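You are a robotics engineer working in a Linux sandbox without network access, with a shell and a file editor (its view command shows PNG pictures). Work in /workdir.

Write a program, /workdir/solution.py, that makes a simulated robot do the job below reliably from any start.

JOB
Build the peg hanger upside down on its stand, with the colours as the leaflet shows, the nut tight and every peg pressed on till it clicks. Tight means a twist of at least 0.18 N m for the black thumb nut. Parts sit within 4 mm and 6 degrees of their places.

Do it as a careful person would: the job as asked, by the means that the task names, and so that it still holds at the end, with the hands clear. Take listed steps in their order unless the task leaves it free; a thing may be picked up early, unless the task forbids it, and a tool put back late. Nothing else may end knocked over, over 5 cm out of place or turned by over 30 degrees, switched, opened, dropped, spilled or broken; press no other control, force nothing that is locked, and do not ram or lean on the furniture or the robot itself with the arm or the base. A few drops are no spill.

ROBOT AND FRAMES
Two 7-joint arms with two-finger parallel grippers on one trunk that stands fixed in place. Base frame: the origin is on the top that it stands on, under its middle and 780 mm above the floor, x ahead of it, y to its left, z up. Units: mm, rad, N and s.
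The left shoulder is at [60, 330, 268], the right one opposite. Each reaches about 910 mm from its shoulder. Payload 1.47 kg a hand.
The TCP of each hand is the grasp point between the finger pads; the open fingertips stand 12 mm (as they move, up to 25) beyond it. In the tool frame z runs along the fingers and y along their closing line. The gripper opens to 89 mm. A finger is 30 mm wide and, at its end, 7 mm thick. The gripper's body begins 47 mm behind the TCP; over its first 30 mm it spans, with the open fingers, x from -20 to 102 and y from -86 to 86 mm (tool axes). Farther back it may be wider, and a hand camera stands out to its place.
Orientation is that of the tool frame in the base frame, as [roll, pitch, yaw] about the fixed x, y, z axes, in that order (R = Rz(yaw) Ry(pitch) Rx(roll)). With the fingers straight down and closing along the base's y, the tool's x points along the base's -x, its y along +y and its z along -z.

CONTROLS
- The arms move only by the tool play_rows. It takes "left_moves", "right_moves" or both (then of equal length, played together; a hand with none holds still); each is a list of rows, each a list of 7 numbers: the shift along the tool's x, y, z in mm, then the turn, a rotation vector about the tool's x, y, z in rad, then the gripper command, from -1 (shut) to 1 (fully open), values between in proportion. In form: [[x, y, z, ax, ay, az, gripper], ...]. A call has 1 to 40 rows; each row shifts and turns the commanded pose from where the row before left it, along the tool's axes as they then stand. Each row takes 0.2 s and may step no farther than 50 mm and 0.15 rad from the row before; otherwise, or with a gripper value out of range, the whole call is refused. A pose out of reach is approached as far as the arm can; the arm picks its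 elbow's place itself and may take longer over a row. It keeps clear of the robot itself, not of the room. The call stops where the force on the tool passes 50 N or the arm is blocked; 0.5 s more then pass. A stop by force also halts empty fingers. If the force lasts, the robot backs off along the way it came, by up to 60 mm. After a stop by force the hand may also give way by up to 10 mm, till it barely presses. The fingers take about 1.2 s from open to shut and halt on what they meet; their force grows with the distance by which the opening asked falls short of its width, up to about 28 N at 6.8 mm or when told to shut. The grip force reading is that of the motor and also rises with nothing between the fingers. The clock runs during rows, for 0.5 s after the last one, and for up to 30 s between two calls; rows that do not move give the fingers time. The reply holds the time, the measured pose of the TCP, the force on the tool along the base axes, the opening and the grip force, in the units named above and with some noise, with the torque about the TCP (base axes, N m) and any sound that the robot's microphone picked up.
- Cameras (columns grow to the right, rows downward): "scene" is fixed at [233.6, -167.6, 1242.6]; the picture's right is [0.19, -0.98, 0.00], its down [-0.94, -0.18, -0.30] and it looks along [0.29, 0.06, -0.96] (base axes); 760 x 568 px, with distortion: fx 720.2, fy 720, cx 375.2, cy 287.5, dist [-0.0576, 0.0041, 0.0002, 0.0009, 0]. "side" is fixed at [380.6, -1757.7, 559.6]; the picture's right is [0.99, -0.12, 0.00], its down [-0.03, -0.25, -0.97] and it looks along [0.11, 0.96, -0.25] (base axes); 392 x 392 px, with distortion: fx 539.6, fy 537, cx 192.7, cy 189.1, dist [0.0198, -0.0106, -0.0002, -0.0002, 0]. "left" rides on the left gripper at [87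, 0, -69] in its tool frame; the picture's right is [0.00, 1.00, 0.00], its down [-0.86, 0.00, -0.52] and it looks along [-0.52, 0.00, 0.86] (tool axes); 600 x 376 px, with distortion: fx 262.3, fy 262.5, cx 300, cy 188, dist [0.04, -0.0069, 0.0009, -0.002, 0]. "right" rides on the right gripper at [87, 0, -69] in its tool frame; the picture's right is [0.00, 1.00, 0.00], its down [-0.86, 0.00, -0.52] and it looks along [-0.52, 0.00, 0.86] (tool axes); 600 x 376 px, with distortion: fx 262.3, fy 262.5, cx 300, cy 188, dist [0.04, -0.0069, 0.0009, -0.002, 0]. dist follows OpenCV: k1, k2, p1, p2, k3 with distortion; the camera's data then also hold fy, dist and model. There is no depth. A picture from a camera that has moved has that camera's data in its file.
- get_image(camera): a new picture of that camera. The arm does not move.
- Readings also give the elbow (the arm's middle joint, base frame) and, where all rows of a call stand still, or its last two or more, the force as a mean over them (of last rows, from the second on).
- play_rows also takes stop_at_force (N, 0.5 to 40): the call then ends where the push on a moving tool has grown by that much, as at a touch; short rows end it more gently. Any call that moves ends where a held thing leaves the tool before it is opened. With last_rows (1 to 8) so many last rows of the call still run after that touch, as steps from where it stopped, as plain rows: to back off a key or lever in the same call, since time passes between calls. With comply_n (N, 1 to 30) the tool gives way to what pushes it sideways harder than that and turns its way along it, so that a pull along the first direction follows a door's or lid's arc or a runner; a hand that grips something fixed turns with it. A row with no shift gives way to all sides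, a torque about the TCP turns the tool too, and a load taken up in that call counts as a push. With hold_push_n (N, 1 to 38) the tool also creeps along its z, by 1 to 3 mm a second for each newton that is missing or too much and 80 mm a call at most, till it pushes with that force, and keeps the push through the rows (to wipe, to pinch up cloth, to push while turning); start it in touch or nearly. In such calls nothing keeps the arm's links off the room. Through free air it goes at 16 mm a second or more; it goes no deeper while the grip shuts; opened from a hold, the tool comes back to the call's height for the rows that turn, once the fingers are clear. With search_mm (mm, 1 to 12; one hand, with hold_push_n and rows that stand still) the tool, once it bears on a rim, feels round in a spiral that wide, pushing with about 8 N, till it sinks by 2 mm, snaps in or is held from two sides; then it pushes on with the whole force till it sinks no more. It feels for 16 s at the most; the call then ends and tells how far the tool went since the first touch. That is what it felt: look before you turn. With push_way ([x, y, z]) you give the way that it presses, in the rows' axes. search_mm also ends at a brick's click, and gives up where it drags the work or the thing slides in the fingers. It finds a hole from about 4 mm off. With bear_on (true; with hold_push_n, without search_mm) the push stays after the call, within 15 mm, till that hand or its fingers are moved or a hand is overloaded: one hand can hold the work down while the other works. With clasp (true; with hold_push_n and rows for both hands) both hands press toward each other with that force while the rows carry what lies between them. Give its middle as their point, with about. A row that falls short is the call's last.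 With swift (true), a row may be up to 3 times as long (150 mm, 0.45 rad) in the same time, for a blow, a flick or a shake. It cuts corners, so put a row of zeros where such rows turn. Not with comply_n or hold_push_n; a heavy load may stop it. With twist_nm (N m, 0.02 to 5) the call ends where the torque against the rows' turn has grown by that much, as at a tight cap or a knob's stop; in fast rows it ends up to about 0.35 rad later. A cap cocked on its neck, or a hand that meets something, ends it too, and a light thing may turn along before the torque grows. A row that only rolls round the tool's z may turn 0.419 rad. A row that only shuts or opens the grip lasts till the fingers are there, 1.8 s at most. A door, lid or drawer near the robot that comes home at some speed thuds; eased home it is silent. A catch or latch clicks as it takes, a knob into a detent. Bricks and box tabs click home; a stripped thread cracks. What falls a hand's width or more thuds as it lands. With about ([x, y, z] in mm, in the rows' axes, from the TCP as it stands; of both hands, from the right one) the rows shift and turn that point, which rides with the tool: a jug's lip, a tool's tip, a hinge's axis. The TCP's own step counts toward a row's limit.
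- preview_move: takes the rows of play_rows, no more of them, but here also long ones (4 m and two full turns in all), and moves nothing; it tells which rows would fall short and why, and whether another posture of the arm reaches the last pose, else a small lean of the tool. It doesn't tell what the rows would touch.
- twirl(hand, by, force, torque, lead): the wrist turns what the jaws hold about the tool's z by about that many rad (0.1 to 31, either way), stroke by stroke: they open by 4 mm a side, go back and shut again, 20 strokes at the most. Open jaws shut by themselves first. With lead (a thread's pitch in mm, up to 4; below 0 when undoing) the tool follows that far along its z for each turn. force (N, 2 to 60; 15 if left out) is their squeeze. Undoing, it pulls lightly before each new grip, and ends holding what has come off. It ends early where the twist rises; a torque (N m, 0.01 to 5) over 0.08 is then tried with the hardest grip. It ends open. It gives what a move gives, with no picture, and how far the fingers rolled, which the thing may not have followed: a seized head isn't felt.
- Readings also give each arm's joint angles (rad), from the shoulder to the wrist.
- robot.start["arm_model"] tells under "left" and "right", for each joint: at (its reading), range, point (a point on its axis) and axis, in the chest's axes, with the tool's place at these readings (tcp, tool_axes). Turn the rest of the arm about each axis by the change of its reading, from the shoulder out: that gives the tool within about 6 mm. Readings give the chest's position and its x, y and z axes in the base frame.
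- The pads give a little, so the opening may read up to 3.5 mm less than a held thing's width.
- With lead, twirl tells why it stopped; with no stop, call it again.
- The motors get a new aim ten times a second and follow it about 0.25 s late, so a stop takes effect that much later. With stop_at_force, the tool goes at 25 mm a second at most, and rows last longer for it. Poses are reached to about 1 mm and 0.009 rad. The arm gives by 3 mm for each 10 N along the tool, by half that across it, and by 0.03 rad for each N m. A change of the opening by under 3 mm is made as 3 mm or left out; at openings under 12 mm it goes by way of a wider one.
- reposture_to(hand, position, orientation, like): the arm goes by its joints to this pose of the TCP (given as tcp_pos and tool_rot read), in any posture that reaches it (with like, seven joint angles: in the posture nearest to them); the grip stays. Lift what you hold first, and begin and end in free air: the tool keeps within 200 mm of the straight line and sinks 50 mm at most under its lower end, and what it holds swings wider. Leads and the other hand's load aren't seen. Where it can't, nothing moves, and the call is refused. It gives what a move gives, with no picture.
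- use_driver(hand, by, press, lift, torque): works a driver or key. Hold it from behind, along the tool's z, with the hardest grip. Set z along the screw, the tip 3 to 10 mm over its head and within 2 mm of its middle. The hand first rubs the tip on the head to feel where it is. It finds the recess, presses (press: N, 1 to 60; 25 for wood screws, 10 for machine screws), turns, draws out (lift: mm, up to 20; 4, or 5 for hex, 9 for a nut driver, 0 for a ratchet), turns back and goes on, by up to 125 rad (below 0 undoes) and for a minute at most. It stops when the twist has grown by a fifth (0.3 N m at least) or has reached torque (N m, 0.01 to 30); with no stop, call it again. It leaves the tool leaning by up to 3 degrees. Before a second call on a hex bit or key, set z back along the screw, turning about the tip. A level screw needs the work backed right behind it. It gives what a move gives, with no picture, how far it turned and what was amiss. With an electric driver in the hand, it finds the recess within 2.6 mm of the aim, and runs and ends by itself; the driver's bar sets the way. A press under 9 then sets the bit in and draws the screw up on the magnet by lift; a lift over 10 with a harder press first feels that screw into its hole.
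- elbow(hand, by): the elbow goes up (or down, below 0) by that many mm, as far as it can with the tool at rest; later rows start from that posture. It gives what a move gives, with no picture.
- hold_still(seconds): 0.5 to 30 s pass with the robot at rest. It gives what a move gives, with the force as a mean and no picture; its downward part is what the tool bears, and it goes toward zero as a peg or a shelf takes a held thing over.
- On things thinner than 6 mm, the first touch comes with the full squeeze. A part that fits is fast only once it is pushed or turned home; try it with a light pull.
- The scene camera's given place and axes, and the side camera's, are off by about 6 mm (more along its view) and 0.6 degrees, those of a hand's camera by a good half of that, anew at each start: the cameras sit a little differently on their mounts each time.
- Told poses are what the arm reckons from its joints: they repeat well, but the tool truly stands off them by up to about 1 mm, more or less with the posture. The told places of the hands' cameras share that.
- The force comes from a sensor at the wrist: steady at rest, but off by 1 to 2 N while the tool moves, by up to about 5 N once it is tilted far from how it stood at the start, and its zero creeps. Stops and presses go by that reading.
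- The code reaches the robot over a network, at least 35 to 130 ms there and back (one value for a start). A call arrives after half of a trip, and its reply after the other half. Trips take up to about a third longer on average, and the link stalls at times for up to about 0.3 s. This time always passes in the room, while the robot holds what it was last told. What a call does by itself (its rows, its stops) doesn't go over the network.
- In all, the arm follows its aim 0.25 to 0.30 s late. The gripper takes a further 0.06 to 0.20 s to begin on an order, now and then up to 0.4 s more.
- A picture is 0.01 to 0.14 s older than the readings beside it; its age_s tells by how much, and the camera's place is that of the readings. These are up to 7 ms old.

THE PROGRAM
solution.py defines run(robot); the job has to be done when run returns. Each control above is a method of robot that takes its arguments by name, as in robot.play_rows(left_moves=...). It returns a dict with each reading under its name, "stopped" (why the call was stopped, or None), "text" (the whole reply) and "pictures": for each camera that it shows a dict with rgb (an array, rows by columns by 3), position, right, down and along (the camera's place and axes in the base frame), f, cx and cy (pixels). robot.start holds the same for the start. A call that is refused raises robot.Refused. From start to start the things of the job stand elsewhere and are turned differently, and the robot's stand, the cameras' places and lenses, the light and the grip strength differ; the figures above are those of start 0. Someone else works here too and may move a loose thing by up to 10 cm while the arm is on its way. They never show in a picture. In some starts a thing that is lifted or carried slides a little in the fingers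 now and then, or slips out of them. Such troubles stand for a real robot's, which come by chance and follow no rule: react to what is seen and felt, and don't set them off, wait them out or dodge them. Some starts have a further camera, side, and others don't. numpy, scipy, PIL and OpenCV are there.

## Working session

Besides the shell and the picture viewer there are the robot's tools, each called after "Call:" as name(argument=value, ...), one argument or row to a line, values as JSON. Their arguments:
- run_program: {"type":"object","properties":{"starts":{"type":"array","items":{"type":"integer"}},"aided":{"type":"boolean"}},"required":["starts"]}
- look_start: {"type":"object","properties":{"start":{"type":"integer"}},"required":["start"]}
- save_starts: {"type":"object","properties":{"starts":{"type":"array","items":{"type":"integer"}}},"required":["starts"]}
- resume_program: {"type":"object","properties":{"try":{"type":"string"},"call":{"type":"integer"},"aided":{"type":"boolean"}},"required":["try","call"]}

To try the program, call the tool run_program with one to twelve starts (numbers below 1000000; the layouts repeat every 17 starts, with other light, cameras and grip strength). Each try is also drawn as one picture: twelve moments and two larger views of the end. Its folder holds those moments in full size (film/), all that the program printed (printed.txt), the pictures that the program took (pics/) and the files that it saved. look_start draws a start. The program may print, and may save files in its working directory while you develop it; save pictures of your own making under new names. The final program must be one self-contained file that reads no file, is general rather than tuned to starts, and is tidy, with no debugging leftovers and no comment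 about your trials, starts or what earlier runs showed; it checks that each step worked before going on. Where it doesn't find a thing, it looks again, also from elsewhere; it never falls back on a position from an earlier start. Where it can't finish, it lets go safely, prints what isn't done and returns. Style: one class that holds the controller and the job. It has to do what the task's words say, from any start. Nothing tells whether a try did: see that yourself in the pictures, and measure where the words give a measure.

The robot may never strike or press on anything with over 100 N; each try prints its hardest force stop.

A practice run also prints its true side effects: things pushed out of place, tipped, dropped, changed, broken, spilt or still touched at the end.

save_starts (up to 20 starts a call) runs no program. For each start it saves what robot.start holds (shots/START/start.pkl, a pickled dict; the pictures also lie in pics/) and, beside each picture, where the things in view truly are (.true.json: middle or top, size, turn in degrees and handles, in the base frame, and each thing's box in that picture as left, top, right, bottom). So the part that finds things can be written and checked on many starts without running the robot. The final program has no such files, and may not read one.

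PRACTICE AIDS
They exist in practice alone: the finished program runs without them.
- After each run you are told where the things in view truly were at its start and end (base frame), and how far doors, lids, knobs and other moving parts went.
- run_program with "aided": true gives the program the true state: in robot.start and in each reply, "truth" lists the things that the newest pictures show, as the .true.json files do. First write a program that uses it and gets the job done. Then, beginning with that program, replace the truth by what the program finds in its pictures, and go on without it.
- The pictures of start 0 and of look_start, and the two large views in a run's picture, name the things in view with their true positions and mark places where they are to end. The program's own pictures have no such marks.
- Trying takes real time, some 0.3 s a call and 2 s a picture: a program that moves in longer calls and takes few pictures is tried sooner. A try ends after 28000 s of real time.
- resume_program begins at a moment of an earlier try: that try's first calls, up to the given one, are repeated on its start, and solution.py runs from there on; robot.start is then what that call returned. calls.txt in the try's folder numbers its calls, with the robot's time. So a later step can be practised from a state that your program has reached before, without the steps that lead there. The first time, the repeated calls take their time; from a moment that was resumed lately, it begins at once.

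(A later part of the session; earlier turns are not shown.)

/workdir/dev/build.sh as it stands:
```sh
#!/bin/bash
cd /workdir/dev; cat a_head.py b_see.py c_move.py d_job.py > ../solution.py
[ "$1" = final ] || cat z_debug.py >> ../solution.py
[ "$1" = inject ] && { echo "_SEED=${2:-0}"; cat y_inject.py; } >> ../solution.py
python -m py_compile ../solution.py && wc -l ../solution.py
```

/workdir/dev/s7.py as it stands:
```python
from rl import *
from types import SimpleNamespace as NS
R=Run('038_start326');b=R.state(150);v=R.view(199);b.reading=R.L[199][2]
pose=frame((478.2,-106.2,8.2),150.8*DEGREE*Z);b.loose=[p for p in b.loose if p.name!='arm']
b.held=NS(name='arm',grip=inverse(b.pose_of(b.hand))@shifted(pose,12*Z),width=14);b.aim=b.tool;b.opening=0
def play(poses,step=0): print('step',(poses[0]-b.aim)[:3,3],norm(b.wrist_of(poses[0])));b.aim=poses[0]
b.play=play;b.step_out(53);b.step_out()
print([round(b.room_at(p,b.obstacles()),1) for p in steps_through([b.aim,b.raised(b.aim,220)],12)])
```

```bash
cd /workdir/dev; cat d_job.py
```

```text
    # Handling parts

    def find_and_confirm(self, name, views, near=None):
        """A new part that only one view shows is looked at from above too: seen endwise, it may seem to stand."""
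        known = list(self.loose)
        self.find(name, views, near)
        for part in list(self.loose):
            if len(part.views) == 1 and all(apart(part.pose, other.pose) > 10 for other in known):
                view = self.view_down_on(shifted(part.pose, 50 * unit((part.pose - self.stand)[:3, 3])))
                if view:
                    self.find(name, part.views + [view], part.pose)

    def hunt(self, name, near):
        """Look for parts of that name from one spot after another, beginning near the given pose."""
        first = np.clip(carry(inverse(self.board), near[:3, 3]), min(SEARCH_SPOTS), max(SEARCH_SPOTS))
        spots, views = [self.board @ frame(spot) for spot in (first, *SEARCH_SPOTS)], []
        for hand in self.hands_for(near):
            self.use(hand)
            for spot in sorted(spots, key=lambda spot: apart(spot, near)):
                view = self.view_down_on(spot)
                if view:
                    spots, views = without(spots, spot), views[-3:] + [view]
                    self.find_and_confirm(name, views)
                if self.missing(name) <= 0:
                    return
        views = self.views_over(self.facing(self.stand), HANGER_VIEWS)
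        for rise in (STAND_HEIGHT + 4, STAND_HEIGHT + DISC_HEIGHT, STAND_HEIGHT + NUT_HEIGHT):
            self.find(name, views, self.stand, rise)

    def pegs_on(self, part):
        return [peg for peg in self.built if peg.seat.on is part]

    def built_parts(self, name):
        return [part for part in self.built if part.name == name]

    def unbuilt(self, name):
        return self.needed[name] - len(self.built_parts(name))

    def missing(self, name):
        return self.unbuilt(name) - sum(part.name == name for part in self.loose)

    def close_on(self, part, grasp):
        """Come down and shut the fingers on a part; where that fails, rise again."""
        tool = part.pose @ inverse(grasp.grip)
        if self.creep(backed(tool, HOVER - 10)) and self.creep(backed(tool, 18)) and self.creep(tool, 3):
            self.set_opening(0)
            if abs(self.width - grasp.width) < 4:
                error = inverse(self.tool) @ tool
                part.grip, part.width = frame(error[:3, 3] * (1, 0, 1), turn_of(error) * Y) @ grasp.grip, self.width
                self.held = part
                return True
            self.set_opening(grasp.opening)
        self.failed_poses.append(tool)
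        self.play([backed(tool, HOVER)], 15)
        return False

    def hover(self, part, grasp):
        tool, self.opening = part.pose @ inverse(grasp.grip), grasp.opening
        if self.travel(backed(tool, HOVER)):
            return True
        self.failed_poses.append(tool)
        return False

    def pick(self, part, seats=()):
        """Look at the part from close by, grip it and lift it; False if it has moved or the grip failed."""
        for hand in self.hands_for(part.pose):
            self.use(hand)
            grasp = self.plan(part, seats) or (seats and self.plan(part))
            if grasp:
                break
        else:
            self.slide_out(part)
            return False
        if not self.hover(part, grasp):
            return False
        view, obstacles = self.take_view(), self.obstacles(but=part)
        seen = self.examine(part.name, part.pose, [view], obstacles)
        if seen is None:
            self.failed_poses.append(part.pose @ inverse(grasp.grip))
            self.mirages.append((part.name, part.pose))
            self.loose = without(self.loose, part)
            self.find_and_confirm(part.name, [view], part.pose)
            return False
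        if propped(part.pose) or propped(seen.pose):
            seen = self.examine(part.name, part.pose, [view, *part.views[-3:]], obstacles) or seen
        moved, part.pose, part.views = self.misfit(part.name, part.pose, seen.pose), seen.pose, seen.views
        if moved > 6 or self.grasp_strain(part, grasp, obstacles) == np.inf:
            return False
        if self.close_on(part, grasp):
            if self.grip_confirmed():
                self.loose = without(self.loose, part)
                return self.lift()
            self.release()
        view = self.take_view()
        for name in self.needed:
            self.find(name, [view], part.pose)
        return False

    def grip_confirmed(self):
        """Note how the part looks in the fingers. In doubt, an arm's bar is gripped anew: it may have moved endwise."""
        fit = self.fit_in_hand(self.take_view(), self.held.grip, 2, (8, 5, 3, 2))
        self.held.seen_grip = fit.pose
        self.doubt = self.held.name == 'arm' and self.width > 8 and fit.support < 0.72 and not self.doubt
        return not self.doubt

    def lift(self):
        """Raise the gripped part and draw back with it; False if it is lost."""
        if self.play([backed(self.aim, 0, 12)], 4):
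            self.step_out(HOVER - 12)
        if self.still_holding() and (self.flipped or norm(self.wrist_of(self.aim)[:2]) < 180):
            self.ease_arm()
        if self.still_holding():
            self.unwind()
        return self.still_holding()

    def slide_out(self, part):
        """Set shut fingertips on a part that open fingers cannot get at, and draw it to where there is room."""
        self.loose = without(self.loose, part)
        for hand in self.hands_for(part.pose):
            self.use(hand)
            slide = self.plan_slide(part)
            if slide:
                self.opening = 0
                if self.travel(backed(slide.tool, HOVER, 10)) and self.creep(backed(slide.tool, 0, 10)):
                    self.creep(backed(slide.tool, 0, -10), 2, 3)
                    self.creep(shifted(self.tool, slide.shift - Z), 5, 15)
                self.play([backed(self.tool, 0, 10), backed(self.tool, HOVER, 10)], 15)
                return

    def fetch(self, name, seats=()):
        """Get a part of that name into the hand, first of all one that the growing hanger would shut in."""
        for _ in range(12):
            if self.missing(name) > 0:
                self.hunt(name, self.tool)
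            parts = [part for part in self.loose if part.name == name]
            if not parts:
                raise RuntimeError(f'no {name} part is to be seen')
            astray = [part for part in parts if name in PEG_COLOURS and apart(part.pose, self.hub) < 195
                      or part.pose[2, 3] > self.stand[2, 3] - 20]
            if self.pick(min(astray or parts, key=self.grasp_cost), seats):
                return
        raise RuntimeError(f'the {name} part could not be picked up')

    def lower(self, place, entry):
        """Bring the held part down on a place; how high over it the part comes to bear.

        Each of the short legs before the entry makes up for the error that the last one left.
        """
        goal = place @ inverse(self.held.grip)
        if all(self.creep(backed(goal, 0, entry + rise), step, force)
               for rise, step, force in ((14, 5, 5), (8, 3, 4), (4.5, 2, 4), (1.5, 1.5, 4))):
            self.creep(backed(goal, 0, -6), 1.0, 3)
        return self.tool[2, 3] - goal[2, 3]

    def feel_in(self):
        """Bear on the rim that the held part has met and feel round for the way in; how far it sank."""
        start = self.aim = self.tool
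        self.call('play_rows', **self.moves(rows_through([start] * 4, self.opening)), hold_push_n=8, search_mm=4,
                  push_way=(-start[2, :3]).tolist())
        self.aim = self.tool
        return start[2, 3] - self.tool[2, 3]

    def release(self):
        """Let the held part go and draw back to where the camera sees it."""
        part, self.held = self.held, None
        part.pose, part.views = self.tool @ part.grip, []
        self.set_opening(part.width + 12)
        self.aim = self.tool
        self.play([backed(self.aim, 0, 20)], 5)
        self.play([backed(self.aim, HOVER - 10)], 20)
        return part

    def put_aside(self):
        """Set the held part down where there is room to grip it anew."""
        part = self.held

        def regrip_cost(seat):
            laid = SimpleNamespace(name=part.name, pose=self.place_of(seat))
            return np.inf if lies(laid.pose) and self.grasp_cost(laid) > 110 else 0

        seat, _ = self.best_seat(part, self.spare_seats(part), self.obstacles(), regrip_cost, self.seat_reach_cost)
        if seat is None:
            raise RuntimeError(f'there is no room to set the {part.name} part down')
        if self.travel(backed(self.place_of(seat) @ inverse(part.grip), 0, HOVER)):
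            self.measure_grip(self.take_view())
            self.lower(self.place_of(seat), 0)
        if self.still_holding() and part.name == 'arm' and lies(part.pose):
            self.let_fall_flat()
        elif self.held:
            self.loose.append(self.release())

    def let_fall_flat(self):
        """Draw the fingers out from under an arm that stands heeled on its edge."""
        self.held, self.aim = None, self.tool
        self.set_opening(self.width + 6)
        self.play([backed(self.aim, 20, 2)], 3)
        self.play([backed(self.aim, 20, 40)], 15)

    def insert(self, seats):
        """Bring the held part onto the seat that suits its grip best; that seat, or None."""
        part, entry = self.held, PARTS[self.held.name].entry
        for nudge in NUDGES:
            seat, _ = self.best_seat(part, seats, self.obstacles(), self.seat_reach_cost)
            if seat is None:
                break
            lookout = backed(self.place_of(seat) @ inverse(part.grip), LOOKOUT, entry + 10)
            near = any(nudge) and apart(self.aim, lookout) < 110 and norm(turn_of(inverse(self.aim) @ lookout)) < 0.8
            if not (self.play([lookout], 20) if near else self.travel(lookout)):
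                seats = without(seats, seat)
            elif self.still_holding():
                view = self.take_view()
                if not self.measure_grip(view):
                    break
                self.measure_seat(seat, view)
                self.heard = ''
                height = self.lower(self.place_of(seat) @ frame((*nudge, 0)), entry)
                for _ in range(2):
                    if self.still_holding() and SEATED < height < entry + 2 and not self.clicked:
                        height -= self.feel_in()
                if self.still_holding() and (-5 < height < SEATED or self.clicked):
                    return seat
                if height > entry + 12:
                    self.failed_poses.append(self.tool_on(seat, part))
                    seats = without(seats, seat)
                self.play([backed(self.aim, 0, max(entry + 10 - height, 5))], 4)
            if not self.still_holding():
                break
        return None

    def press(self):
        """Push down harder and harder till the peg clicks, giving way to the sideways load."""
        start, unloaded, pushed = self.tool, self.force, np.zeros(3)
        load = np.zeros(3)
        while not self.clicked and load[2] < PRESS_LIMIT and start[2, 3] - self.tool[2, 3] < 6:
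            shift = np.append(load[:2] / 2, -3.5)
            self.push(shift)
            pushed += shift
            load = self.force - unloaded
        self.push(-pushed)
        self.aim = self.tool
        return self.clicked

    def push(self, shift):
        rows = rows_through([self.aim] + [shifted(self.aim, shift)] * 3, self.opening, 6)
        self.call('play_rows', **self.moves(rows))

    def press_from_above(self, peg):
        """Press on the top of a peg with shut fingers, where the grip on its sides has not made it click."""
        top = carry(peg.pose, (PARTS[peg.name].height + fingertip(0)) * Z)
        tool, self.opening = shifted(pointing_down(self.bearing(peg.pose)), top), 0
        if self.travel(backed(tool, 25)):
            self.creep(backed(tool, -6), 2, 3)
            self.press()
            self.play([backed(self.aim, 25)], 10)
        return self.clicked

    def skew(self, pose):
        """How far an arm points off its aim. Tightening turns the hub to the end of its play, but not the arms."""
        off_diagonal = wrap(heading(pose[:, 0]) - heading(self.stand[:, 0]) - QUARTER / 2, QUARTER)
        return off_diagonal if self.tight else off_diagonal + HUB_PLAY

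    def swing(self, pivot, angle):
        """Turn what the hand holds about an upright axis."""
        self.creep(frame(pivot) @ spin(angle) @ frame(-pivot) @ self.tool, 1, 10)

    def aim_arm(self):
        """Swing the loose arm in the hand about its pin."""
        pose = self.tool @ self.held.grip
        self.swing(carry(pose, ARM_HOLE * X), -self.skew(pose))

    def inspect(self):
        """Look at the hanger from two sides, in doubt from four, measure it anew and note what sits on its seat."""
        views = []
        for places in (HANGER_VIEWS[:2], HANGER_VIEWS[2:]):
            views += self.views_over(self.facing(self.stand), places)
            if self.tight:
                self.measure_hanger(views)
            else:
                self.measure_hub(views)
            for part in self.built:
                part.seated = self.sits(part, views)
            if all(part.seated for part in self.built):
                return
        if self.built_parts('disc') and not any(arm.seated for arm in self.built_parts('arm')):
            raise RuntimeError('the hanger has left its place on the stand')

    def mount(self, name):
        """Fetch a part, put it on a free seat and see that it sits there. A nut has to be gripped level."""
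        for _ in range(8):
            seats = self.free_seats(name)
            self.fetch(name, seats)
            seat = None if name == 'nut' and propped(self.held.pose) else self.insert(seats)
            if seat is None:
                if self.held:
                    self.put_aside()
                continue
            if name == 'arm':
                self.aim_arm()
            clicked = name in PEG_COLOURS and self.press()
            part = self.release()
            part.seat, part.seated, part.fast = seat, False, clicked or name not in PEG_COLOURS
            self.built.append(part)
            self.inspect()
            strays = [other for other in (self.built if name == 'arm' else [part]) if not (other.seated or clicked)]
            if not strays:
                part.fast = part.fast or self.press_from_above(part)
                return
            for other in strays:
                self.built = without(self.built, other)
                self.loose.append(other)
        raise RuntimeError(f'the {name} part does not go onto its seat')

    # The job

    def survey(self):
        """Find the stand and the parts, and read the pegs' colours off the leaflet."""
        self.use(self.right)
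        for overhead in (True, False, True):
            for guess in self.guess_stands(self.take_view(overhead))[:2]:
                self.stand = self.hub = guess
                self.wood, self.hand.mount_error = {}, np.eye(4)
                views = self.views_over(self.board, BOARD_VIEWS) + self.views_over(self.facing(guess), STAND_VIEWS)
                colours = self.calibrate(views) and self.find_leaflet(views) and self.read_leaflet(views)
                if colours:
                    self.needed.update(zip(colours, (1, 4, 4)))
                    for name in self.needed:
                        self.find(name, views)
                    self.pins = [carry(part.pose, PEG_PIN) for part in self.loose if part.name in PEG_COLOURS]
                    return
        raise RuntimeError('the stand and the leaflet are not to be seen')

    def match_hands(self):
        """Calibrate the left hand's camera too, and make that hand find the stand where the right one does."""
        self.use(self.left)
        stand, hub = self.stand, self.hub
        for _ in range(2):
            confirmed = self.calibrate(self.views_over(self.facing(stand), STAND_VIEWS))
            seen, self.stand, self.hub = self.stand, stand, hub
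            if confirmed:
                self.hand.offset = stand @ inverse(seen)
                self.aim = self.hand.offset @ self.aim
                self.use(self.right)
                return
        raise RuntimeError('the left hand does not see the stand')

    def clear_round_stand(self):
        """Move the parts aside that the hand could not reach well once the arms are on."""
        arms = self.blocks_of(SimpleNamespace(name='arm', pose=self.hub @ offset) for offset in ARM_SEATS)

        def hemmed_in(part):
            return part.name not in PEG_COLOURS and self.grasp_cost(part, arms) >= max(45, self.grasp_cost(part) + 10)

        for _ in range(12):
            for name in self.needed:
                if self.missing(name) > 0:
                    self.hunt(name, self.board @ frame(BOARD_X[0] * X))
            part = min(filter(hemmed_in, self.loose), key=self.grasp_cost, default=None)
            if part is None:
                break
            if self.pick(part):
                self.put_aside()

    def bears_twist(self):
        """Grip the nut and turn it on slowly; True if it stands the proof torque."""
        self.set_opening(0)
        self.call('play_rows', **self.moves([[0, 0, 0, 0, 0, 0.004, -1]] * 40), twist_nm=PROOF_TORQUE)
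        self.aim = self.tool
        return 'torque grew' in (self.reading['stopped'] or '')

    def tighten(self):
        """Run the nut down the thread, gripping it anew about its measured axis each time."""
        nut, = self.built_parts('nut')
        for _ in range(9):
            tool = shifted(pointing_down(self.bearing(nut.pose)), nut.pose[:3, 3] + (fingertip(28) + 4) * Z)
            self.opening = 42
            if not (self.travel(backed(tool, HOVER)) and
                    self.measure_built(nut, [self.take_view()], (1.5, 1.5, 1, 0, 0, 0))):
                continue
            tool[:3, 3] = nut.pose[:3, 3] + (fingertip(28) + 4) * Z
            if self.creep(backed(tool, 25)) and self.creep(backed(tool, 10), 3) and self.creep(tool, 2):
                self.call('twirl', hand=self.hand.name, by=13, lead=THREAD_PITCH, torque=NUT_TORQUE)
                self.aim, self.opening = self.tool, self.width
                travel = nut.pose[2, 3] - self.hub[2, 3] - NUT_HEIGHT
                sunk = min(self.reading['fingers rolled'] * THREAD_PITCH / (2 * np.pi), travel)
                nut.pose = shifted(nut.pose, -sunk * Z)
                self.tight = 'torque asked for' in self.reading['text'] and travel - sunk < 2.5 and self.bears_twist()
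                self.set_opening(42)
            self.play([backed(self.aim, HOVER)], 15)
            if self.tight:
                self.hub = shifted(self.stand @ spin(QUARTER / 2 - HUB_PLAY), (self.hub - self.stand)[:3, 3])
                nut.seat.offset = frame(NUT_HEIGHT * Z, -QUARTER / 2 * Z)
                nut.pose = self.place_of(nut.seat)
                self.inspect()
                return
        raise RuntimeError('the nut does not come tight')

    def straighten(self):
        """Swing the arms, the worst first, till they all point where they should; False if that fails.

        A clamped arm takes the hanger along. Where it is out of line with the others, it is led by its outer
        peg to the end of the hub's play, where it lines up with the hub, and from there back to the middle.
        """
        for _ in range(10):
            skews = [self.skew(arm.pose) for arm in self.built_parts('arm')]
            skew, arm = max(zip(skews, self.built_parts('arm')), key=lambda pair: abs(pair[0]))
            if abs(skew) < SKEW_LIMIT:
                return True
            handle = [arm, *self.pegs_on(arm)][-1]
            grasp = self.plan(handle)
            if grasp and self.hover(handle, grasp) and self.close_on(handle, grasp):
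                if not self.tight:
                    self.aim_arm()
                elif np.ptp(skews) < 1.7 * SKEW_LIMIT:
                    self.swing(self.hub[:3, 3], -(max(skews) + min(skews)) / 2 - np.sign(skew) * BACKLASH)
                else:
                    for angle in (-skew - np.sign(skew) * HUB_PLAY, np.sign(skew) * HUB_PLAY):
                        self.swing(self.hub[:3, 3], angle)
                    arm.pose = self.place_of(arm.seat)
                self.release()
            self.inspect()
        return False

    def free_seats(self, name):
        """The seats for the next part of that name; a peg is best turned as the leaflet draws it."""
        def seats(on, offset, turns, cost=0):
            return [SimpleNamespace(on=on, offset=offset @ spin(turn * DEGREE), cost=cost) for turn in turns]

        if name == 'arm':
            free = [offset for offset in ARM_SEATS if all(apart(offset, arm.seat.offset) > 1 for arm in self.built)]
            return seats(None, free[0], (0,))
        if name not in PEG_COLOURS:
            return seats(None, frame({'disc': DISC_HEIGHT, 'nut': THREAD_START}[name] * Z), range(0, 360, 15))
        ring = [colour for colour in self.needed if colour in PEG_COLOURS].index(name)
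        stud = frame((ARM_STUDS[ring - 1], 0, PARTS['arm'].height) if ring else (STEM_HEIGHT - NUT_HEIGHT) * Z)
        return [seat for on in self.built_parts('arm' if ring else 'nut')
                if all(peg.name != name for peg in self.pegs_on(on))
                for seat in seats(on, stud, (0, 180)) + seats(on, stud, (45, 90, 135, 225, 270, 315), 50)]

    def build(self):
        """The leaflet's steps: the arms, the disc, the nut, then the pegs from the middle outward."""
        if self.leaflet is None:
            self.survey()
            self.match_hands()
        for name in self.needed:
            while self.unbuilt(name):
                if name == 'arm':
                    self.clear_round_stand()
                self.mount(name)
            if name == 'nut' and not self.tight:
                self.straighten()
                self.tighten()
        self.straight = self.straighten()

    def withdraw(self):
        """Set down what the hand still holds and take the hand well clear."""
        if self.still_holding():
            try:
                self.put_aside()
            except RuntimeError:
                self.lower(self.rested(self.held.name, self.tool @ self.held.grip, self.tool[:3, 3]), 0)
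                self.release()
        self.park()

    def not_done(self):
        items = [f'{self.unbuilt(name)} x {name} not mounted' for name in self.needed if self.unbuilt(name)]
        items += [f'{part.name} part not seen on its seat' for part in self.built if not part.seated]
        items += [f'{part.name} peg not clicked on' for part in self.built if not part.fast]
        return items + ['nut not tight'] * (not self.tight) + ['arms not lined up'] * (not self.straight)

    def run(self):
        for step in (self.build, self.withdraw):
            try:
                step()
            except Exception as trouble:
                print(f'Stopped: {trouble}.')
        print(f'Not done: {", ".join(self.not_done())}.' if self.not_done() else 'The peg hanger is built.')


def run(robot):
    PegHangerBuilder(robot).run()
```

```bash
cd /workdir/dev; ./build.sh; cat rl.py; time python s7.py; diff c_move_v9.py c_move.py
```

```text
1808 ../solution.py
import pickle,glob,sys,numpy as np,cv2
np.set_printoptions(precision=2,suppress=True,linewidth=170)
def load(run):
    from fixglob import folder;d=folder(run);s,L,snaps=pickle.load(open(d+'/log.pkl','rb'));return s,[l for l in L if l[0]!='preview_move'],snaps
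exec("".join(open("/workdir/dev/"+f).read() for f in ("a_head.py","b_see.py","c_move.py","d_job.py")))
from draw import crop,sheet
class Replay:
    def __init__(s,start): s.start=start
    def get_image(s,camera): return {'pictures':{camera:s.pic}}
    def preview_move(s,**k): return {'text':''}
class Run:
    def __init__(s,run):
        s.start,s.L,s.snaps=load(run);s.b=PegHangerBuilder(Replay(s.start))
        s.pics=[i for i,l in enumerate(s.L,1) if l[0]=='get_image']
    def state(s,call):
        s.b.__dict__.update(pickle.loads(s.snaps[max([k for k in s.snaps if k<=call] or [min(s.snaps)])]));return s.b
    def view(s,call):
        n,k,d=s.L[call-1];p=dict(d['pictures'][k['camera']]);p['rgb']=cv2.imdecode(p['rgb'],1);s.b.robot.pic=p
        s.b.reading=next((l[2] for l in s.L[:call][::-1] if l[0]!='get_image'),s.start);s.b.hand=s.b.left if k['camera']=='left' else s.b.right;return s.b.take_view(k['camera']=='scene')
    def truth(s,call,name): return [t for t in s.L[call-1][2].get('truth',[]) if name in t['name']]
step [ 0.  0. 53.] 600.1446433853488
[np.float64(-4.5), np.float64(-8.1), np.float64(-7.6), np.float64(-0.9), np.float64(10.6), np.float64(22.1), np.float64(33.6), np.float64(45.1), np.float64(50.0), np.float64(50.0), np.float64(50.0)]
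94,95c94,96
<         return [frame(self.hand.shoulder * (1, 1, 0), bearing * Z) @ frame((radius, 0, height))
<                 @ pointing_down(-turn, lean) for bearing, radius, height, turn, *lean in np.linspace(first, last, count)]
---
>         foot = self.hand.shoulder * (1, 1, 0)
>         return [frame(foot, bearing * Z) @ frame((radius, 0, height)) @ pointing_down(-turn, lean)
>                 for bearing, radius, height, turn, *lean in np.linspace(first, last, count)]
104,105c105,106
<             return 5 * max(0, *(min(room + apart(pose, self.aim) / 20, 5) - self.room_at(pose, obstacles)
<                                 for pose in way))
---
>             lacking = (min(room + apart(pose, self.aim) / 20, 5) - self.room_at(pose, obstacles) for pose in way)
>             return 5 * max(0, *lacking) + 10 * max(0, norm(self.wrist_of(step.tool)) - ARM_SPAN)
192,193c193,195
<     def park(self):
<         """Take the working hand to where it waits, high up and clear of the work."""
---
>     @property
>     def rest(self):
>         """Where the working hand waits, high up and clear of the work."""
194a197,199
>         return place @ pointing_down(self.bearing(place))
> 
>     def park(self):
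196c201
<         if not self.travel(place @ pointing_down(self.bearing(place))):
---
>         if not self.travel(self.rest):
198a204,212
>     def unwind(self):
>         """Close to the shoulder the first joint can swing half round, which leaves it no way toward the middle."""
>         if self.hand.side * self.read('joint angles')[0] < -2 and self.cross(self.rest):
>             first, _, third, *others = self.read('joint angles')
>             with contextlib.suppress(self.robot.Refused):
>                 self.call('reposture_to', hand=self.hand.name, position=self.read('tcp_pos'),
>                           orientation=self.read('tool_rot'), like=[first + third, 0, 0, *others])
>             self.aim = self.tool
> 
205a220
>         self.unwind()
real	0m2.247s
user	0m1.639s
sys	0m0.173s
```

```bash
cd /workdir/dev; cat b_see.py
```

```text
    # Pictures

    @staticmethod
    def told_pose(picture):
        pose = frame(picture['position'])
        left, _, right = np.linalg.svd(np.array([picture[axis] for axis in ('right', 'down', 'along')]).T)
        pose[:3, :3] = left @ right
        return pose

    def take_view(self, overhead=False):
        """A new picture by the working hand or the scene camera, with its colours measured against the wood."""
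        camera = 'scene' if overhead else self.hand.name
        picture = self.robot.get_image(camera=camera)['pictures'][camera]
        rgb = np.asarray(picture['rgb'], np.float32)
        red, green, blue = cv2.split(np.log(cv2.GaussianBlur(rgb, (0, 0), 0.7) + 8))
        view = SimpleNamespace(
            pose=self.told_pose(picture), hand=None, fingers=[],
            rgb=rgb, tone=cv2.merge([red - green, blue - green, green]),
            focus=np.array([picture['f'], picture.get('fy', picture['f'])]),
            centre=np.array([picture['cx'], picture['cy']]), lens=picture.get('dist', (0, 0, 0, 0)))
        if not overhead:
            view.hand, view.pose = self.hand, self.hand.offset @ view.pose
            view.tool = view.pose @ inverse(self.hand.camera)
            view.fingers = list(carry(view.tool, finger_blocks(self.width)))
        if camera not in self.wood and self.stand is not None:
            tones = self.tones_at(view, carry(self.stand, BOARD_FIELD))
            if len(tones) > len(BOARD_FIELD) / 10:
                self.wood[camera] = np.median(tones, axis=0)
        view.tone -= self.wood.get(camera, 0)
        return view

    @staticmethod
    def camera(view, mount_error=None):
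        if view.hand is None:
            return view.pose
        return view.pose @ (view.hand.mount_error if mount_error is None else mount_error)

    def project(self, view, points, mount_error=None):
        camera = self.camera(view, mount_error)
        local = (points - camera[:3, 3]) @ camera[:3, :3]
        x, y = np.moveaxis(local[..., :2] / np.maximum(local[..., 2:], 1.0), -1, 0)
        k1, k2, p1, p2 = view.lens[:4]
        square = np.minimum(x * x + y * y, 3.0)
        gain = 1 + k1 * square + k2 * square ** 2 + 2 * p1 * y + 2 * p2 * x
        return np.stack([x * gain + p2 * square, y * gain + p1 * square], -1) * view.focus + view.centre

    @staticmethod
    def sample(image, pixels):
        columns, rows = np.moveaxis(np.clip(pixels, -10, 5000).astype(np.float32), -1, 0)
        return cv2.remap(image, columns, rows, cv2.INTER_LINEAR, borderMode=cv2.BORDER_REPLICATE)

    def in_sight(self, view, points, blocks=()):
        pixels = self.project(view, points)
        seen = ((pixels > 4) & (pixels < np.array(view.rgb.shape[1::-1]) - 5)).all(1)
        seen[seen] = ~hidden(self.camera(view)[:3, 3], points[seen], view.fingers + list(blocks))
        return seen

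    def tones_at(self, view, points):
        return self.sample(view.tone, self.project(view, points[None]))[0, self.in_sight(view, points)]

    def paint(self, views, points, colour, blocks=()):
        """How much each point of a grid shows the colour, and whether any view sees it."""
        total, weights = np.zeros((2,) + points.shape[:2], np.float32)
        for view in views:
            seen = self.in_sight(view, points.reshape(-1, 3), blocks).reshape(points.shape[:2])
            weight = seen * (300 / norm(points - view.pose[:3, 3], axis=2)) ** 3
            total += weight * COLOURS[colour](*cv2.split(self.sample(view.tone, self.project(view, points))))
            weights += weight
        return total / (weights + 1e-9), weights > 0

    def search(self, views, plane, xs, ys, colour, footprint, heights=(0,), yaws=(0,), blocks=(), step=2.0):
        """Places on a plane where the colour fills the footprint but not its surroundings, best first."""
        x, y = np.meshgrid(np.arange(*xs, step), np.arange(*ys, step))
        layers = [self.paint(views, carry(plane, np.dstack([x, y, np.full_like(x, z)])), colour, blocks)
                  for z in heights]
        seen = np.any([layer[1] for layer in layers], axis=0).astype(np.float32)
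        shown = np.min([np.where(layer[1], layer[0], 1) for layer in layers], axis=0) * seen
        length, width, radius = footprint
        span = np.arange(-((length + 6 * step) // step), (length + 6 * step) // step + 1) * step
        offsets = np.dstack(np.meshgrid(span, span))
        scores = []
        for yaw in yaws:
            beyond = abs(offsets @ spin(yaw)[:2, :2]) - (length - radius, width - radius)
            distance = norm(np.maximum(beyond, 0), axis=2) + np.minimum(beyond.max(2), 0) - radius
            (inside, inside_seen), (around, around_seen) = (
                [cv2.filter2D(image, -1, np.float32(mask / mask.sum()), borderType=cv2.BORDER_CONSTANT)
                 for image in (shown, seen)]
                for mask in (distance < -step / 2, (distance > 2 * step) & (distance < 5 * step)))
            scores.append(inside / np.maximum(inside_seen, 0.7) - around / np.maximum(around_seen, 0.3))
        best, yaw_index = np.max(scores, axis=0), np.argmax(scores, axis=0)
        places = []
        while len(places) < 12 and best.max() > 0.25:
            at = np.unravel_index(best.argmax(), best.shape)
            place = frame((x[at], y[at], 0), yaws[yaw_index[at]] * Z)
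            places.append(plane @ place)
            local = abs(carry(inverse(place), np.dstack([x, y, 0 * x])))
            best[(local[..., 0] < length + 8) & (local[..., 1] < width + 5)] = 0
        return places

    def outline(self, view, pose, shape, blocks):
        """The points in sight on a convex shape's outline, with their pixels and outward normals."""
        local = carry(inverse(self.camera(view)) @ pose, shape)
        if local[:, 2].min() < 15:
            return None
        flat = np.float32(local[:, :2] / local[:, 2:] * view.focus)
        ring = cv2.convexHull(flat, returnPoints=False)[:, 0]
        ring = np.append(ring, ring[0])
        along = np.append(0, np.cumsum(norm(np.diff(flat[ring], axis=0), axis=1)))
        stops = np.linspace(0, along[-1], int(np.clip(along[-1] / 3, 10, 160)), endpoint=False)
        before, points, after = (
            np.stack([np.interp((stops + shift) % along[-1], along, axis) for axis in shape[ring].T], 1)
            for shift in (-1.5, 0, 1.5))
        first, pixels, last = (self.project(view, carry(pose, row)) for row in (before, points, after))
        keep = (unit(pixels - first) * unit(last - pixels)).sum(1) > 0.75
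        keep &= self.in_sight(view, carry(pose, points), blocks)
        return (points[keep], pixels[keep], unit(last - first)[keep, ::-1] * (1, -1)) if keep.any() else None

    def edges(self, view, pixels, normals, colour, reach):
        """Where on each normal the edge of that colour lies, and how clear it is."""
        steps = np.arange(-reach - 3, reach + 3.1, 0.5)
        line = pixels[:, None] + normals[:, None] * steps[:, None]
        aside = (normals[:, ::-1] * (1, -1))[:, None]
        rgb, tone = (sum(self.sample(image, line + k * aside) for k in (-1, 0, 1)) / 3
                     for image in (view.rgb, view.tone))
        logs = np.log(rgb + 12)
        score = ramp(norm(logs[:, 4:-8] - logs[:, 8:-4], axis=2), 0.02, 0.8) ** 0.7
        if colour:
            share = COLOURS[colour](*cv2.split(tone))
            inner, outer = (share[:, :-12] + share[:, 3:-9]) / 2, (share[:, 9:-3] + share[:, 12:]) / 2
            score = 0.7 * (inner - outer) + 0.4 * score * inner * (inner > outer)
        best = (score * (1 - 0.4 * (steps[6:-6] / reach) ** 2)).argmax(1)
        rows = np.arange(len(best))
        light = (rgb[rows[:, None], best[:, None] + np.arange(2, 11)] / 100) ** 2
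        slope = np.einsum('nkc,nc->nk', np.diff(light, axis=1), light[:, -1] - light[:, 0])
        slope = np.maximum(slope - 0.4 * slope.max(1, keepdims=True), 0) + 1e-9
        offsets = steps[best + 6] + slope @ np.arange(-1.75, 2, 0.5) / slope.sum(1)
        return pixels + normals * offsets[:, None], ramp(score[rows, best], 0.12, 0.4)

    def align(self, views, outlines, pose, spread, reaches=(8, 5, 3, 2), blocks=(), calibrate=False):
        """Move a body until its outlines lie on the edges in the views.

        spread is how far each of its shifts and turns may be off, reaches how many pixels each round
        looks for edges. With calibrate, the error of the hand camera's mount is fitted as well.
        The result tells which share of the outlines was confirmed, in all and shape by shape.
        """
        edge_blur, mount_spread = 0.4, (6, 6, 6, 0.012, 0.012, 0.012) if calibrate else ()
        spread = np.concatenate([spread, mount_spread, [edge_blur]])
        state, fit = np.zeros(len(spread)), SimpleNamespace(pose=pose, support=0.0, count=0, shares={})

        def poses(values):
            values = values * spread
            return pose @ frame(values[:3], values[3:6]), frame(values[6:9], values[9:12]) if calibrate else None

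        def misses(values):
            body, mount_error = poses(values)
            return edge_blur * values[-1] + np.concatenate([
                ((self.project(view, carry(body, points), mount_error) - found) * normals).sum(1)
                for view, points, found, normals in matches])

        for reach in reaches:
            matches, clarity, owners = [], [], []
            for view, (index, (shape, colour)) in itertools.product(views, enumerate(outlines)):
                line = self.outline(view, fit.pose, shape, blocks)
                if line:
                    points, pixels, normals = line
                    found, clear = self.edges(view, pixels, normals, colour, reach)
                    matches.append((view, points, found, normals))
                    clarity += list(clear)
                    owners += [index] * len(clear)
            if not matches:
                break
            miss, clarity, change = misses(state), np.array(clarity), np.zeros(len(state))
            slopes = np.stack([misses(state + 1e-3 * step) - miss for step in np.eye(len(state))], 1) * 1e3
            for scale in np.geomspace(reach, max(0.2 * reach, 0.8), 6):
                weighted = slopes.T * 0.3 * clarity / (1 + ((miss + slopes @ change) / scale) ** 2) ** 2
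                change = -np.linalg.solve(weighted @ slopes + np.eye(len(state)), weighted @ miss + state)
            state += change
            fit.pose, mount = poses(state)
            if calibrate:
                self.hand.mount_error = mount
            good = (abs(miss + slopes @ change) < 1.3) & (clarity > 0.3)
            fit.support, fit.count = good.mean(), good.sum()
            fit.shares = {index: good[np.equal(owners, index)].mean() for index in set(owners)}
        return fit

    # Finding things

    def fixed_blocks(self, but=None):
        """The stand, the leaflet and what is built so far."""
        blocks = list(carry(self.stand, STAND)) + list(carry(self.hub, HUB))
        if self.leaflet is not None:
            blocks += list(carry(self.leaflet, [SHEET, LEAFLET_PROP]))
        return blocks + self.blocks_of(without(self.built, but))

    @staticmethod
    def blocks_of(parts):
        return [corners for part in parts for corners in carry(part.pose, PARTS[part.name].blocks)]

    def load_blocks(self):
        return list(carry(self.tool @ self.held.grip, PARTS[self.held.name].blocks)) if self.held else []

    def guess_stands(self, view):
        """Discs of the hub's size that are greener than their surroundings and lie amid a plain board, best first."""
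        def board_score(pose):
            field, border = (self.tones_at(view, carry(pose, points)) for points in (BOARD_FIELD, BOARD_BORDER))
            inside, outside = (COLOURS['wood'](*(tones - np.median(field, axis=0)).T) for tones in (field, border))
            return inside.sum() / len(BOARD_FIELD) - outside.sum() / len(BOARD_BORDER)

        contrast = SimpleNamespace(**{**vars(view), 'tone': view.tone - cv2.blur(view.tone, (121, 121))})
        plate_level, guesses = frame((STAND_HEIGHT + BOARD_THICKNESS) * Z), []
        for place in self.search([contrast], plate_level, (100, 900), (-700, 700), 'green', (32, 32, 32), step=3.0):
            for step, count in ((6 * DEGREE, 30), (DEGREE, 4)):
                place = max((place @ spin(k * step) for k in range(-count, count + 1)), key=board_score)
            guesses.append(place)
        return [place for place in sorted(guesses, key=board_score, reverse=True) if board_score(place) > 0.2]

    def calibrate(self, views):
        """Fit the stand's place and the camera's mount together; True if the stand is confirmed."""
        rim = self.align(views, HUB_RIM, self.stand, (20, 20, 1, 0, 0, 0), (30, 15, 8, 3), calibrate=True)
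        fit = self.align(views, STAND_OUTLINES, rim.pose, (20, 20, 2, 0, 0, 0.1), (14, 8, 5, 3, 2), calibrate=True)
        self.stand, self.hub = fit.pose, fit.pose @ frame(0.5 * Z, QUARTER / 2 * Z)
        return fit.support > 0.55 and self.measure_hub(views)

    def measure_hub(self, views, blocks=()):
        """The hub has some play in its stand, so it is measured anew by its rim and ribs."""
        blocks = self.blocks_of(self.built) + list(blocks)
        rim = self.align(views, HUB_RIM, self.hub, (1.5, 1.5, 0, 0, 0, 0), (5, 3), blocks)
        fit = self.align(views, HUB_OUTLINES, rim.pose, (1, 1, 0, 0, 0, 0.03), (3, 2, 2), blocks)
        if fit.support < 0.5 or fit.count < 8:
            return False
        self.hub = fit.pose
        return True

    def find_leaflet(self, views):
        """Its foot is where paper meets the board; the sheet's outline gives the rest."""
        blocks, half = list(carry(self.stand, STAND)), LEAFLET_WIDTH / 2
        fits = []
        for place in self.search(views, self.board, (-450, 450), (20, 260), 'paper', (half, 30, 0),
                                 yaws=np.radians(np.arange(-20, 21, 2)), blocks=blocks, step=4.0)[:4]:
            guess = place @ frame(-30 * Y, LEAFLET_SLOPE * X)
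            fits.append(self.align(views, [(SHEET, 'paper')], guess, (20, 10, 10, 0.05, 0.02, 0.05),
                                   (25, 15, 8, 4, 3), blocks))
        best = max(fits, key=lambda fit: fit.count, default=None)
        if best and best.support > 0.4:
            self.leaflet = best.pose
        return self.leaflet is not None

    def read_leaflet(self, views):
        """The peg colours from the middle outward, by how far out they lie in the drawing of the finished hanger."""
        x, y = np.meshgrid(np.arange(-66, 66, 0.7), np.arange(-43, 43, 0.7))
        points, blocks = carry(self.leaflet, np.dstack([x, y + DRAWING_Y, 0 * x])), list(carry(self.stand, STAND))
        radii = {colour: [] for colour in PEG_COLOURS}
        for view in views:
            seen = self.in_sight(view, points.reshape(-1, 3), blocks).reshape(x.shape)
            if seen.mean() > 0.7:
                logs = np.log(self.sample(view.rgb, self.project(view, points)) + 8)
                ink = logs - cv2.morphologyEx(logs, cv2.MORPH_CLOSE, np.ones((35, 35)))
                red, blue = ink[..., 0] - ink[..., 1], ink[..., 2] - ink[..., 1]
                for colour, hue in zip(PEG_COLOURS, INK_HUES):
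                    match = seen & (abs(wrap(np.arctan2(blue, red) - hue)) < 24 * DEGREE)
                    strength = cv2.erode(np.hypot(red, blue) * match, np.ones((3, 3)))
                    radii[colour] += list(np.hypot(x, y)[strength > max(0.2, 0.6 * strength.max())])
        if min(map(len, radii.values())) < 25:
            return None
        radii = {colour: np.median(values) for colour, values in radii.items()}
        return sorted(radii, key=radii.get) if np.diff(sorted(radii.values())).min() > 3 else None

    def on_board(self, pose):
        x, y, _ = carry(inverse(self.board), pose[:3, 3])
        return BOARD_X[0] < x < BOARD_X[1] and BOARD_Y[0] < y < BOARD_Y[1]

    def rested(self, name, attitude, middle):
        """The part in that attitude with its middle over that point, resting on the board or the table."""
        outline, centre = carry(attitude, PARTS[name].rough[0][0]), carry(attitude, PARTS[name].height / 2 * Z)
        ground = self.board[2, 3] - (0 if self.on_board(frame(middle)) else BOARD_THICKNESS)
        return shifted(attitude, (*(middle - centre)[:2], ground - outline[:, 2].min()))

    def settle(self, name, rough, views, blocks):
        """The part fitted closely to a rough pose, lying level or else propped on an edge."""
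        model = model_of(name, rough)
        corners, turning = model.rough[0][0], np.array(model.turning)

        def fine_fit(pose, spread):
            fit = self.align(views, model.fine, pose, spread, (5, 4, 3, 2, 2), blocks)
            confirmed = (fit.support + np.mean(list(fit.shares.values()) or [0])) / 2 * (fit.count > 14)
            sunk = -gap(carry(fit.pose, model.blocks), carry(self.board, GROUND))
            return fit.pose, confirmed - 0.3 * ramp(sunk, 3.5, 6)

        up = np.eye(3)[abs(rough[2, :3]).argmax()]
        leaning = rough[:3, :3] @ up * np.sign(rough[2, :3] @ up)
        level = frame(turn=unit(np.cross(leaning, Z)) * np.arccos(min(leaning[2], 1))) @ rough
        level = self.rested(name, level, carry(rough, model.height / 2 * Z))
        pose, score = fine_fit(level, (*(3 - 2.3 * up), *(turning * up)))
        score += 0.06
        rise = (carry(rough, corners) - carry(level, corners))[:, 2]
        if score < 1 and (rise.max() > 4 or np.ptp(rise) > 6):
            pose, score = max((pose, score), fine_fit(rough, (3, 3, 3, *turning)), key=lambda fit: fit[1])
        return SimpleNamespace(name=name, pose=pose, score=score, views=views)

    def socket_step(self, pose, views, blocks):
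        """How sharply the shade changes where the round socket of a lying peg meets its leaves."""
        up, steps = pose[2, :3], []
        points = carry(pose, [[6 * up + aside * np.cross(up, Z) + along * Z for along in range(8, 17, 2)]
                              for aside in range(-4, 5)])
        for view in views:
            if self.in_sight(view, points.reshape(-1, 3), blocks).all():
                bends = np.diff(self.sample(view.rgb, self.project(view, points)), 2, axis=1)
                steps.append(norm(bends[:-2] + bends[1:-1] + bends[2:], axis=2).max(1).mean() / 3)
        return np.mean(steps or [15])

    def examine(self, name, guess, views, blocks):
        """The part near the guess, the right way round; None if it is not there."""
        rough = self.align(views, PARTS[name].rough, guess, (6, 6, 6, *PARTS[name].turning), (10, 7, 5, 3), blocks)
        if rough.support < 0.4:
            return None
        lying_peg = name in PEG_COLOURS and lies(rough.pose)
        twins = PEG_TWINS if lying_peg else UPRIGHT + [spin(np.pi)] * (name == 'arm')
        parts = [self.settle(name, rough.pose @ twin, views, blocks) for twin in twins]
        for part in parts if lying_peg else ():
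            here, there = (self.socket_step(pose, views, blocks) for pose in (part.pose, part.pose @ END_FOR_END))
            part.score -= 0.3 * max(there - here, 0) / (there + here)
        best = max(parts, key=lambda part: part.score)
        return best if best.score > LEAST_SCORE else None

    def find(self, name, views, near=None, rise=0):
        """Note the loose parts of that name that lie so high over the board, and forget those that are gone."""
        model, wanted = PARTS[name], self.unbuilt(name)
        others = [part for part in self.loose if part.name != name]
        blocks = self.fixed_blocks() + self.blocks_of(others)
        xs, ys = np.add(BOARD_X, (-110, 110)), np.add(BOARD_Y, (-50, 110))
        if near is not None:
            xs, ys = (value + np.array([-190, 190]) for value in carry(inverse(self.board), near[:3, 3])[:2])

        def showing(pose):
            close = sorted(views, key=lambda view: apart(view.pose, pose))
            return [view for view in close if self.in_sight(view, carry(pose, [10 * Z]), blocks)[0]][:4]

        def examined(guess, place):
            part = self.examine(name, guess, showing(place), blocks)
            if part:
                part.score -= 0.15 * (not self.on_board(part.pose))
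                part.score -= 0.1 * sum(apart(part.pose, pose) < 20 for other, pose in self.mirages if other == name)
            return part

        found = [part if rise or not showing(part.pose) else examined(part.pose, part.pose)
                 for part in self.loose if part.name == name]
        for heights, footprint, attitudes in model.looks:
            if sum(part.score > 0.9 for part in filter(None, found)) >= wanted:
                break
            yaws = np.radians(np.arange(0, 180, 4)) if footprint[0] > footprint[1] else (0,)
            places = self.search(views, shifted(self.board, rise * Z), xs, ys, model.colour, footprint, heights, yaws,
                                 blocks)
            parts = [examined(shifted(self.rested(name, place @ attitude, place[:3, 3]), rise * Z), place)
                     for place in places[:wanted + 4] for attitude in attitudes]
            parts, found = sorted(filter(None, found + parts), key=lambda part: -part.score), []
            for part in parts:
                room = gap(self.blocks_of([part]), self.fixed_blocks() + self.blocks_of(found))
                if part.score > LEAST_SCORE and room > -4:
                    found.append(part)
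        self.loose = others + list(filter(None, found))[:wanted]

    @staticmethod
    def misfit(name, first, second):
        """How far a part's corners lie apart in two poses."""
        corners = PARTS[name].blocks[0]
        return norm(carry(first, corners) - carry(second, corners), axis=1).max()

    def fit_in_hand(self, view, grip, spread, reaches):
        """The held part's fit in the tool frame; it can only shift and turn between the pads."""
        pads = frame(15 * Z)
        in_pads = inverse(pads) @ grip
        outlines = [(carry(in_pads, shape), colour) for shape, colour in model_of(self.held.name, self.held.pose).fine]
        fit = self.align([view], outlines, view.tool @ pads, (spread, 0.5, spread, 0.004, spread / 40, 0.004), reaches)
        fit.pose = inverse(view.tool) @ fit.pose @ in_pads
        return fit

    def measure_grip(self, view):
        """Follow a slide in the fingers; False if a peg is not recognised there any more.

        From so close, only the change since the grip can be trusted. A peg may have sunk a long way.
        """
        part, peg, down = self.held, self.held.name in PEG_COLOURS, -view.tool[2, :3] * (1, 0, 1)
        kept, *slides = (self.fit_in_hand(view, shifted(part.seen_grip, depth * down), 0.4, (3, 2, 2))
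                         for depth in (np.arange(0, 21, 1.5) if peg else (0,)))
        slides.append(self.fit_in_hand(view, part.seen_grip, 4, (14, 9, 5, 3, 2)))
        slid = max(slides, key=lambda fit: fit.support * fit.count)
        clear = slid.support > 0.55 or slid.count > 50
        if clear and slid.support > kept.support + 0.15 and slid.count > kept.count + 12:
            part.grip, part.seen_grip = slid.pose @ inverse(part.seen_grip) @ part.grip, slid.pose
        return clear or kept.support > 0.55 or not peg

    def fit_built(self, part, guess, views, spread, reaches):
        """The fit of a part of the hanger; None if it is not seen near the guess."""
        blocks = self.blocks_of(without(self.built, part)) + list(carry(self.hub, HUB[-1:])) + self.load_blocks()
        fit = self.align(views, PARTS[part.name].fine, guess, spread, reaches, blocks)
        return fit if fit.support > 0.5 and fit.count > 14 else None

    def measure_built(self, part, views, spread=(1.5, 1.5, 0.3, 0, 0, 0.02), reaches=(6, 4, 3, 2, 2)):
        """Follow a part of the hanger, which may have shifted a little, with the pegs that it bears."""
        fit = self.fit_built(part, part.pose, views, spread, reaches)
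        if fit:
            part.pose = fit.pose
            for peg in self.pegs_on(part):
                peg.pose = self.place_of(peg.seat)
        return bool(fit)

    def on_seat(self, part):
        """The pose of a built part with its hole exactly over its seat, turned as it was last seen."""
        place, hole = self.place_of(part.seat), frame(ARM_HOLE * X * (part.name == 'arm'))
        return place @ hole @ spin(heading(part.pose[:, 0]) - heading(place[:, 0])) @ inverse(hole)

    def measure_hanger(self, views):
        """Once the nut is tight the hanger is one body, which can turn and shift a little in the stand."""
        outlines = [(carry(inverse(self.hub) @ self.on_seat(arm), shape), colour)
                    for arm in self.built_parts('arm') for shape, colour in PARTS['arm'].fine]
        blocks = self.blocks_of(part for part in self.built if part.name != 'arm')
        centred = shifted(self.hub, (self.stand - self.hub)[:3, 3] * (1, 1, 0))
        turned = self.align(views, outlines, centred, (0, 0, 0, 0, 0, 0.04), (12, 8, 5), blocks)
        fit = self.align(views, outlines, turned.pose, (1, 1, 0, 0, 0, 0.02), (4, 3, 2), blocks)
        if fit.support > 0.4:
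            change, self.hub = fit.pose @ inverse(self.hub), fit.pose
            for part in self.built:
                part.pose = change @ part.pose

    def measure_seat(self, seat, view):
        return self.measure_built(seat.on, [view]) if seat.on else self.measure_hub([view], self.load_blocks())

    def sits(self, part, views):
        """Whether a part is seen to lie level with its hole over its seat; a clamped one is sought there first."""
        if self.tight and part.seated:
            part.pose = self.on_seat(part)
            if self.measure_built(part, views, (0.5, 0.5, 0.3, 0, 0, 0.02), (4, 3, 2)):
                return True
        place, hole = self.place_of(part.seat), frame(ARM_HOLE * X * (part.name == 'arm'))
        fit = self.fit_built(part, self.on_seat(part), views, (3, 3, 2, 0.01, 0.03, 0.05), (10, 7, 5, 3, 2, 2))
        if fit is None:
            return False
        corners = PARTS[part.name].blocks[0]
        height = abs(carry(fit.pose, corners) - carry(place, corners))[:, 2].max()
        if height > 3.5 or norm((fit.pose @ hole - place @ hole)[:2, 3]) > 4:
            part.pose = fit.pose
            return False
        part.pose = frame((*fit.pose[:2, 3], place[2, 3]), heading(fit.pose[:, 0]) * Z)
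        self.measure_built(part, views, reaches=(3, 2))
        return True
```

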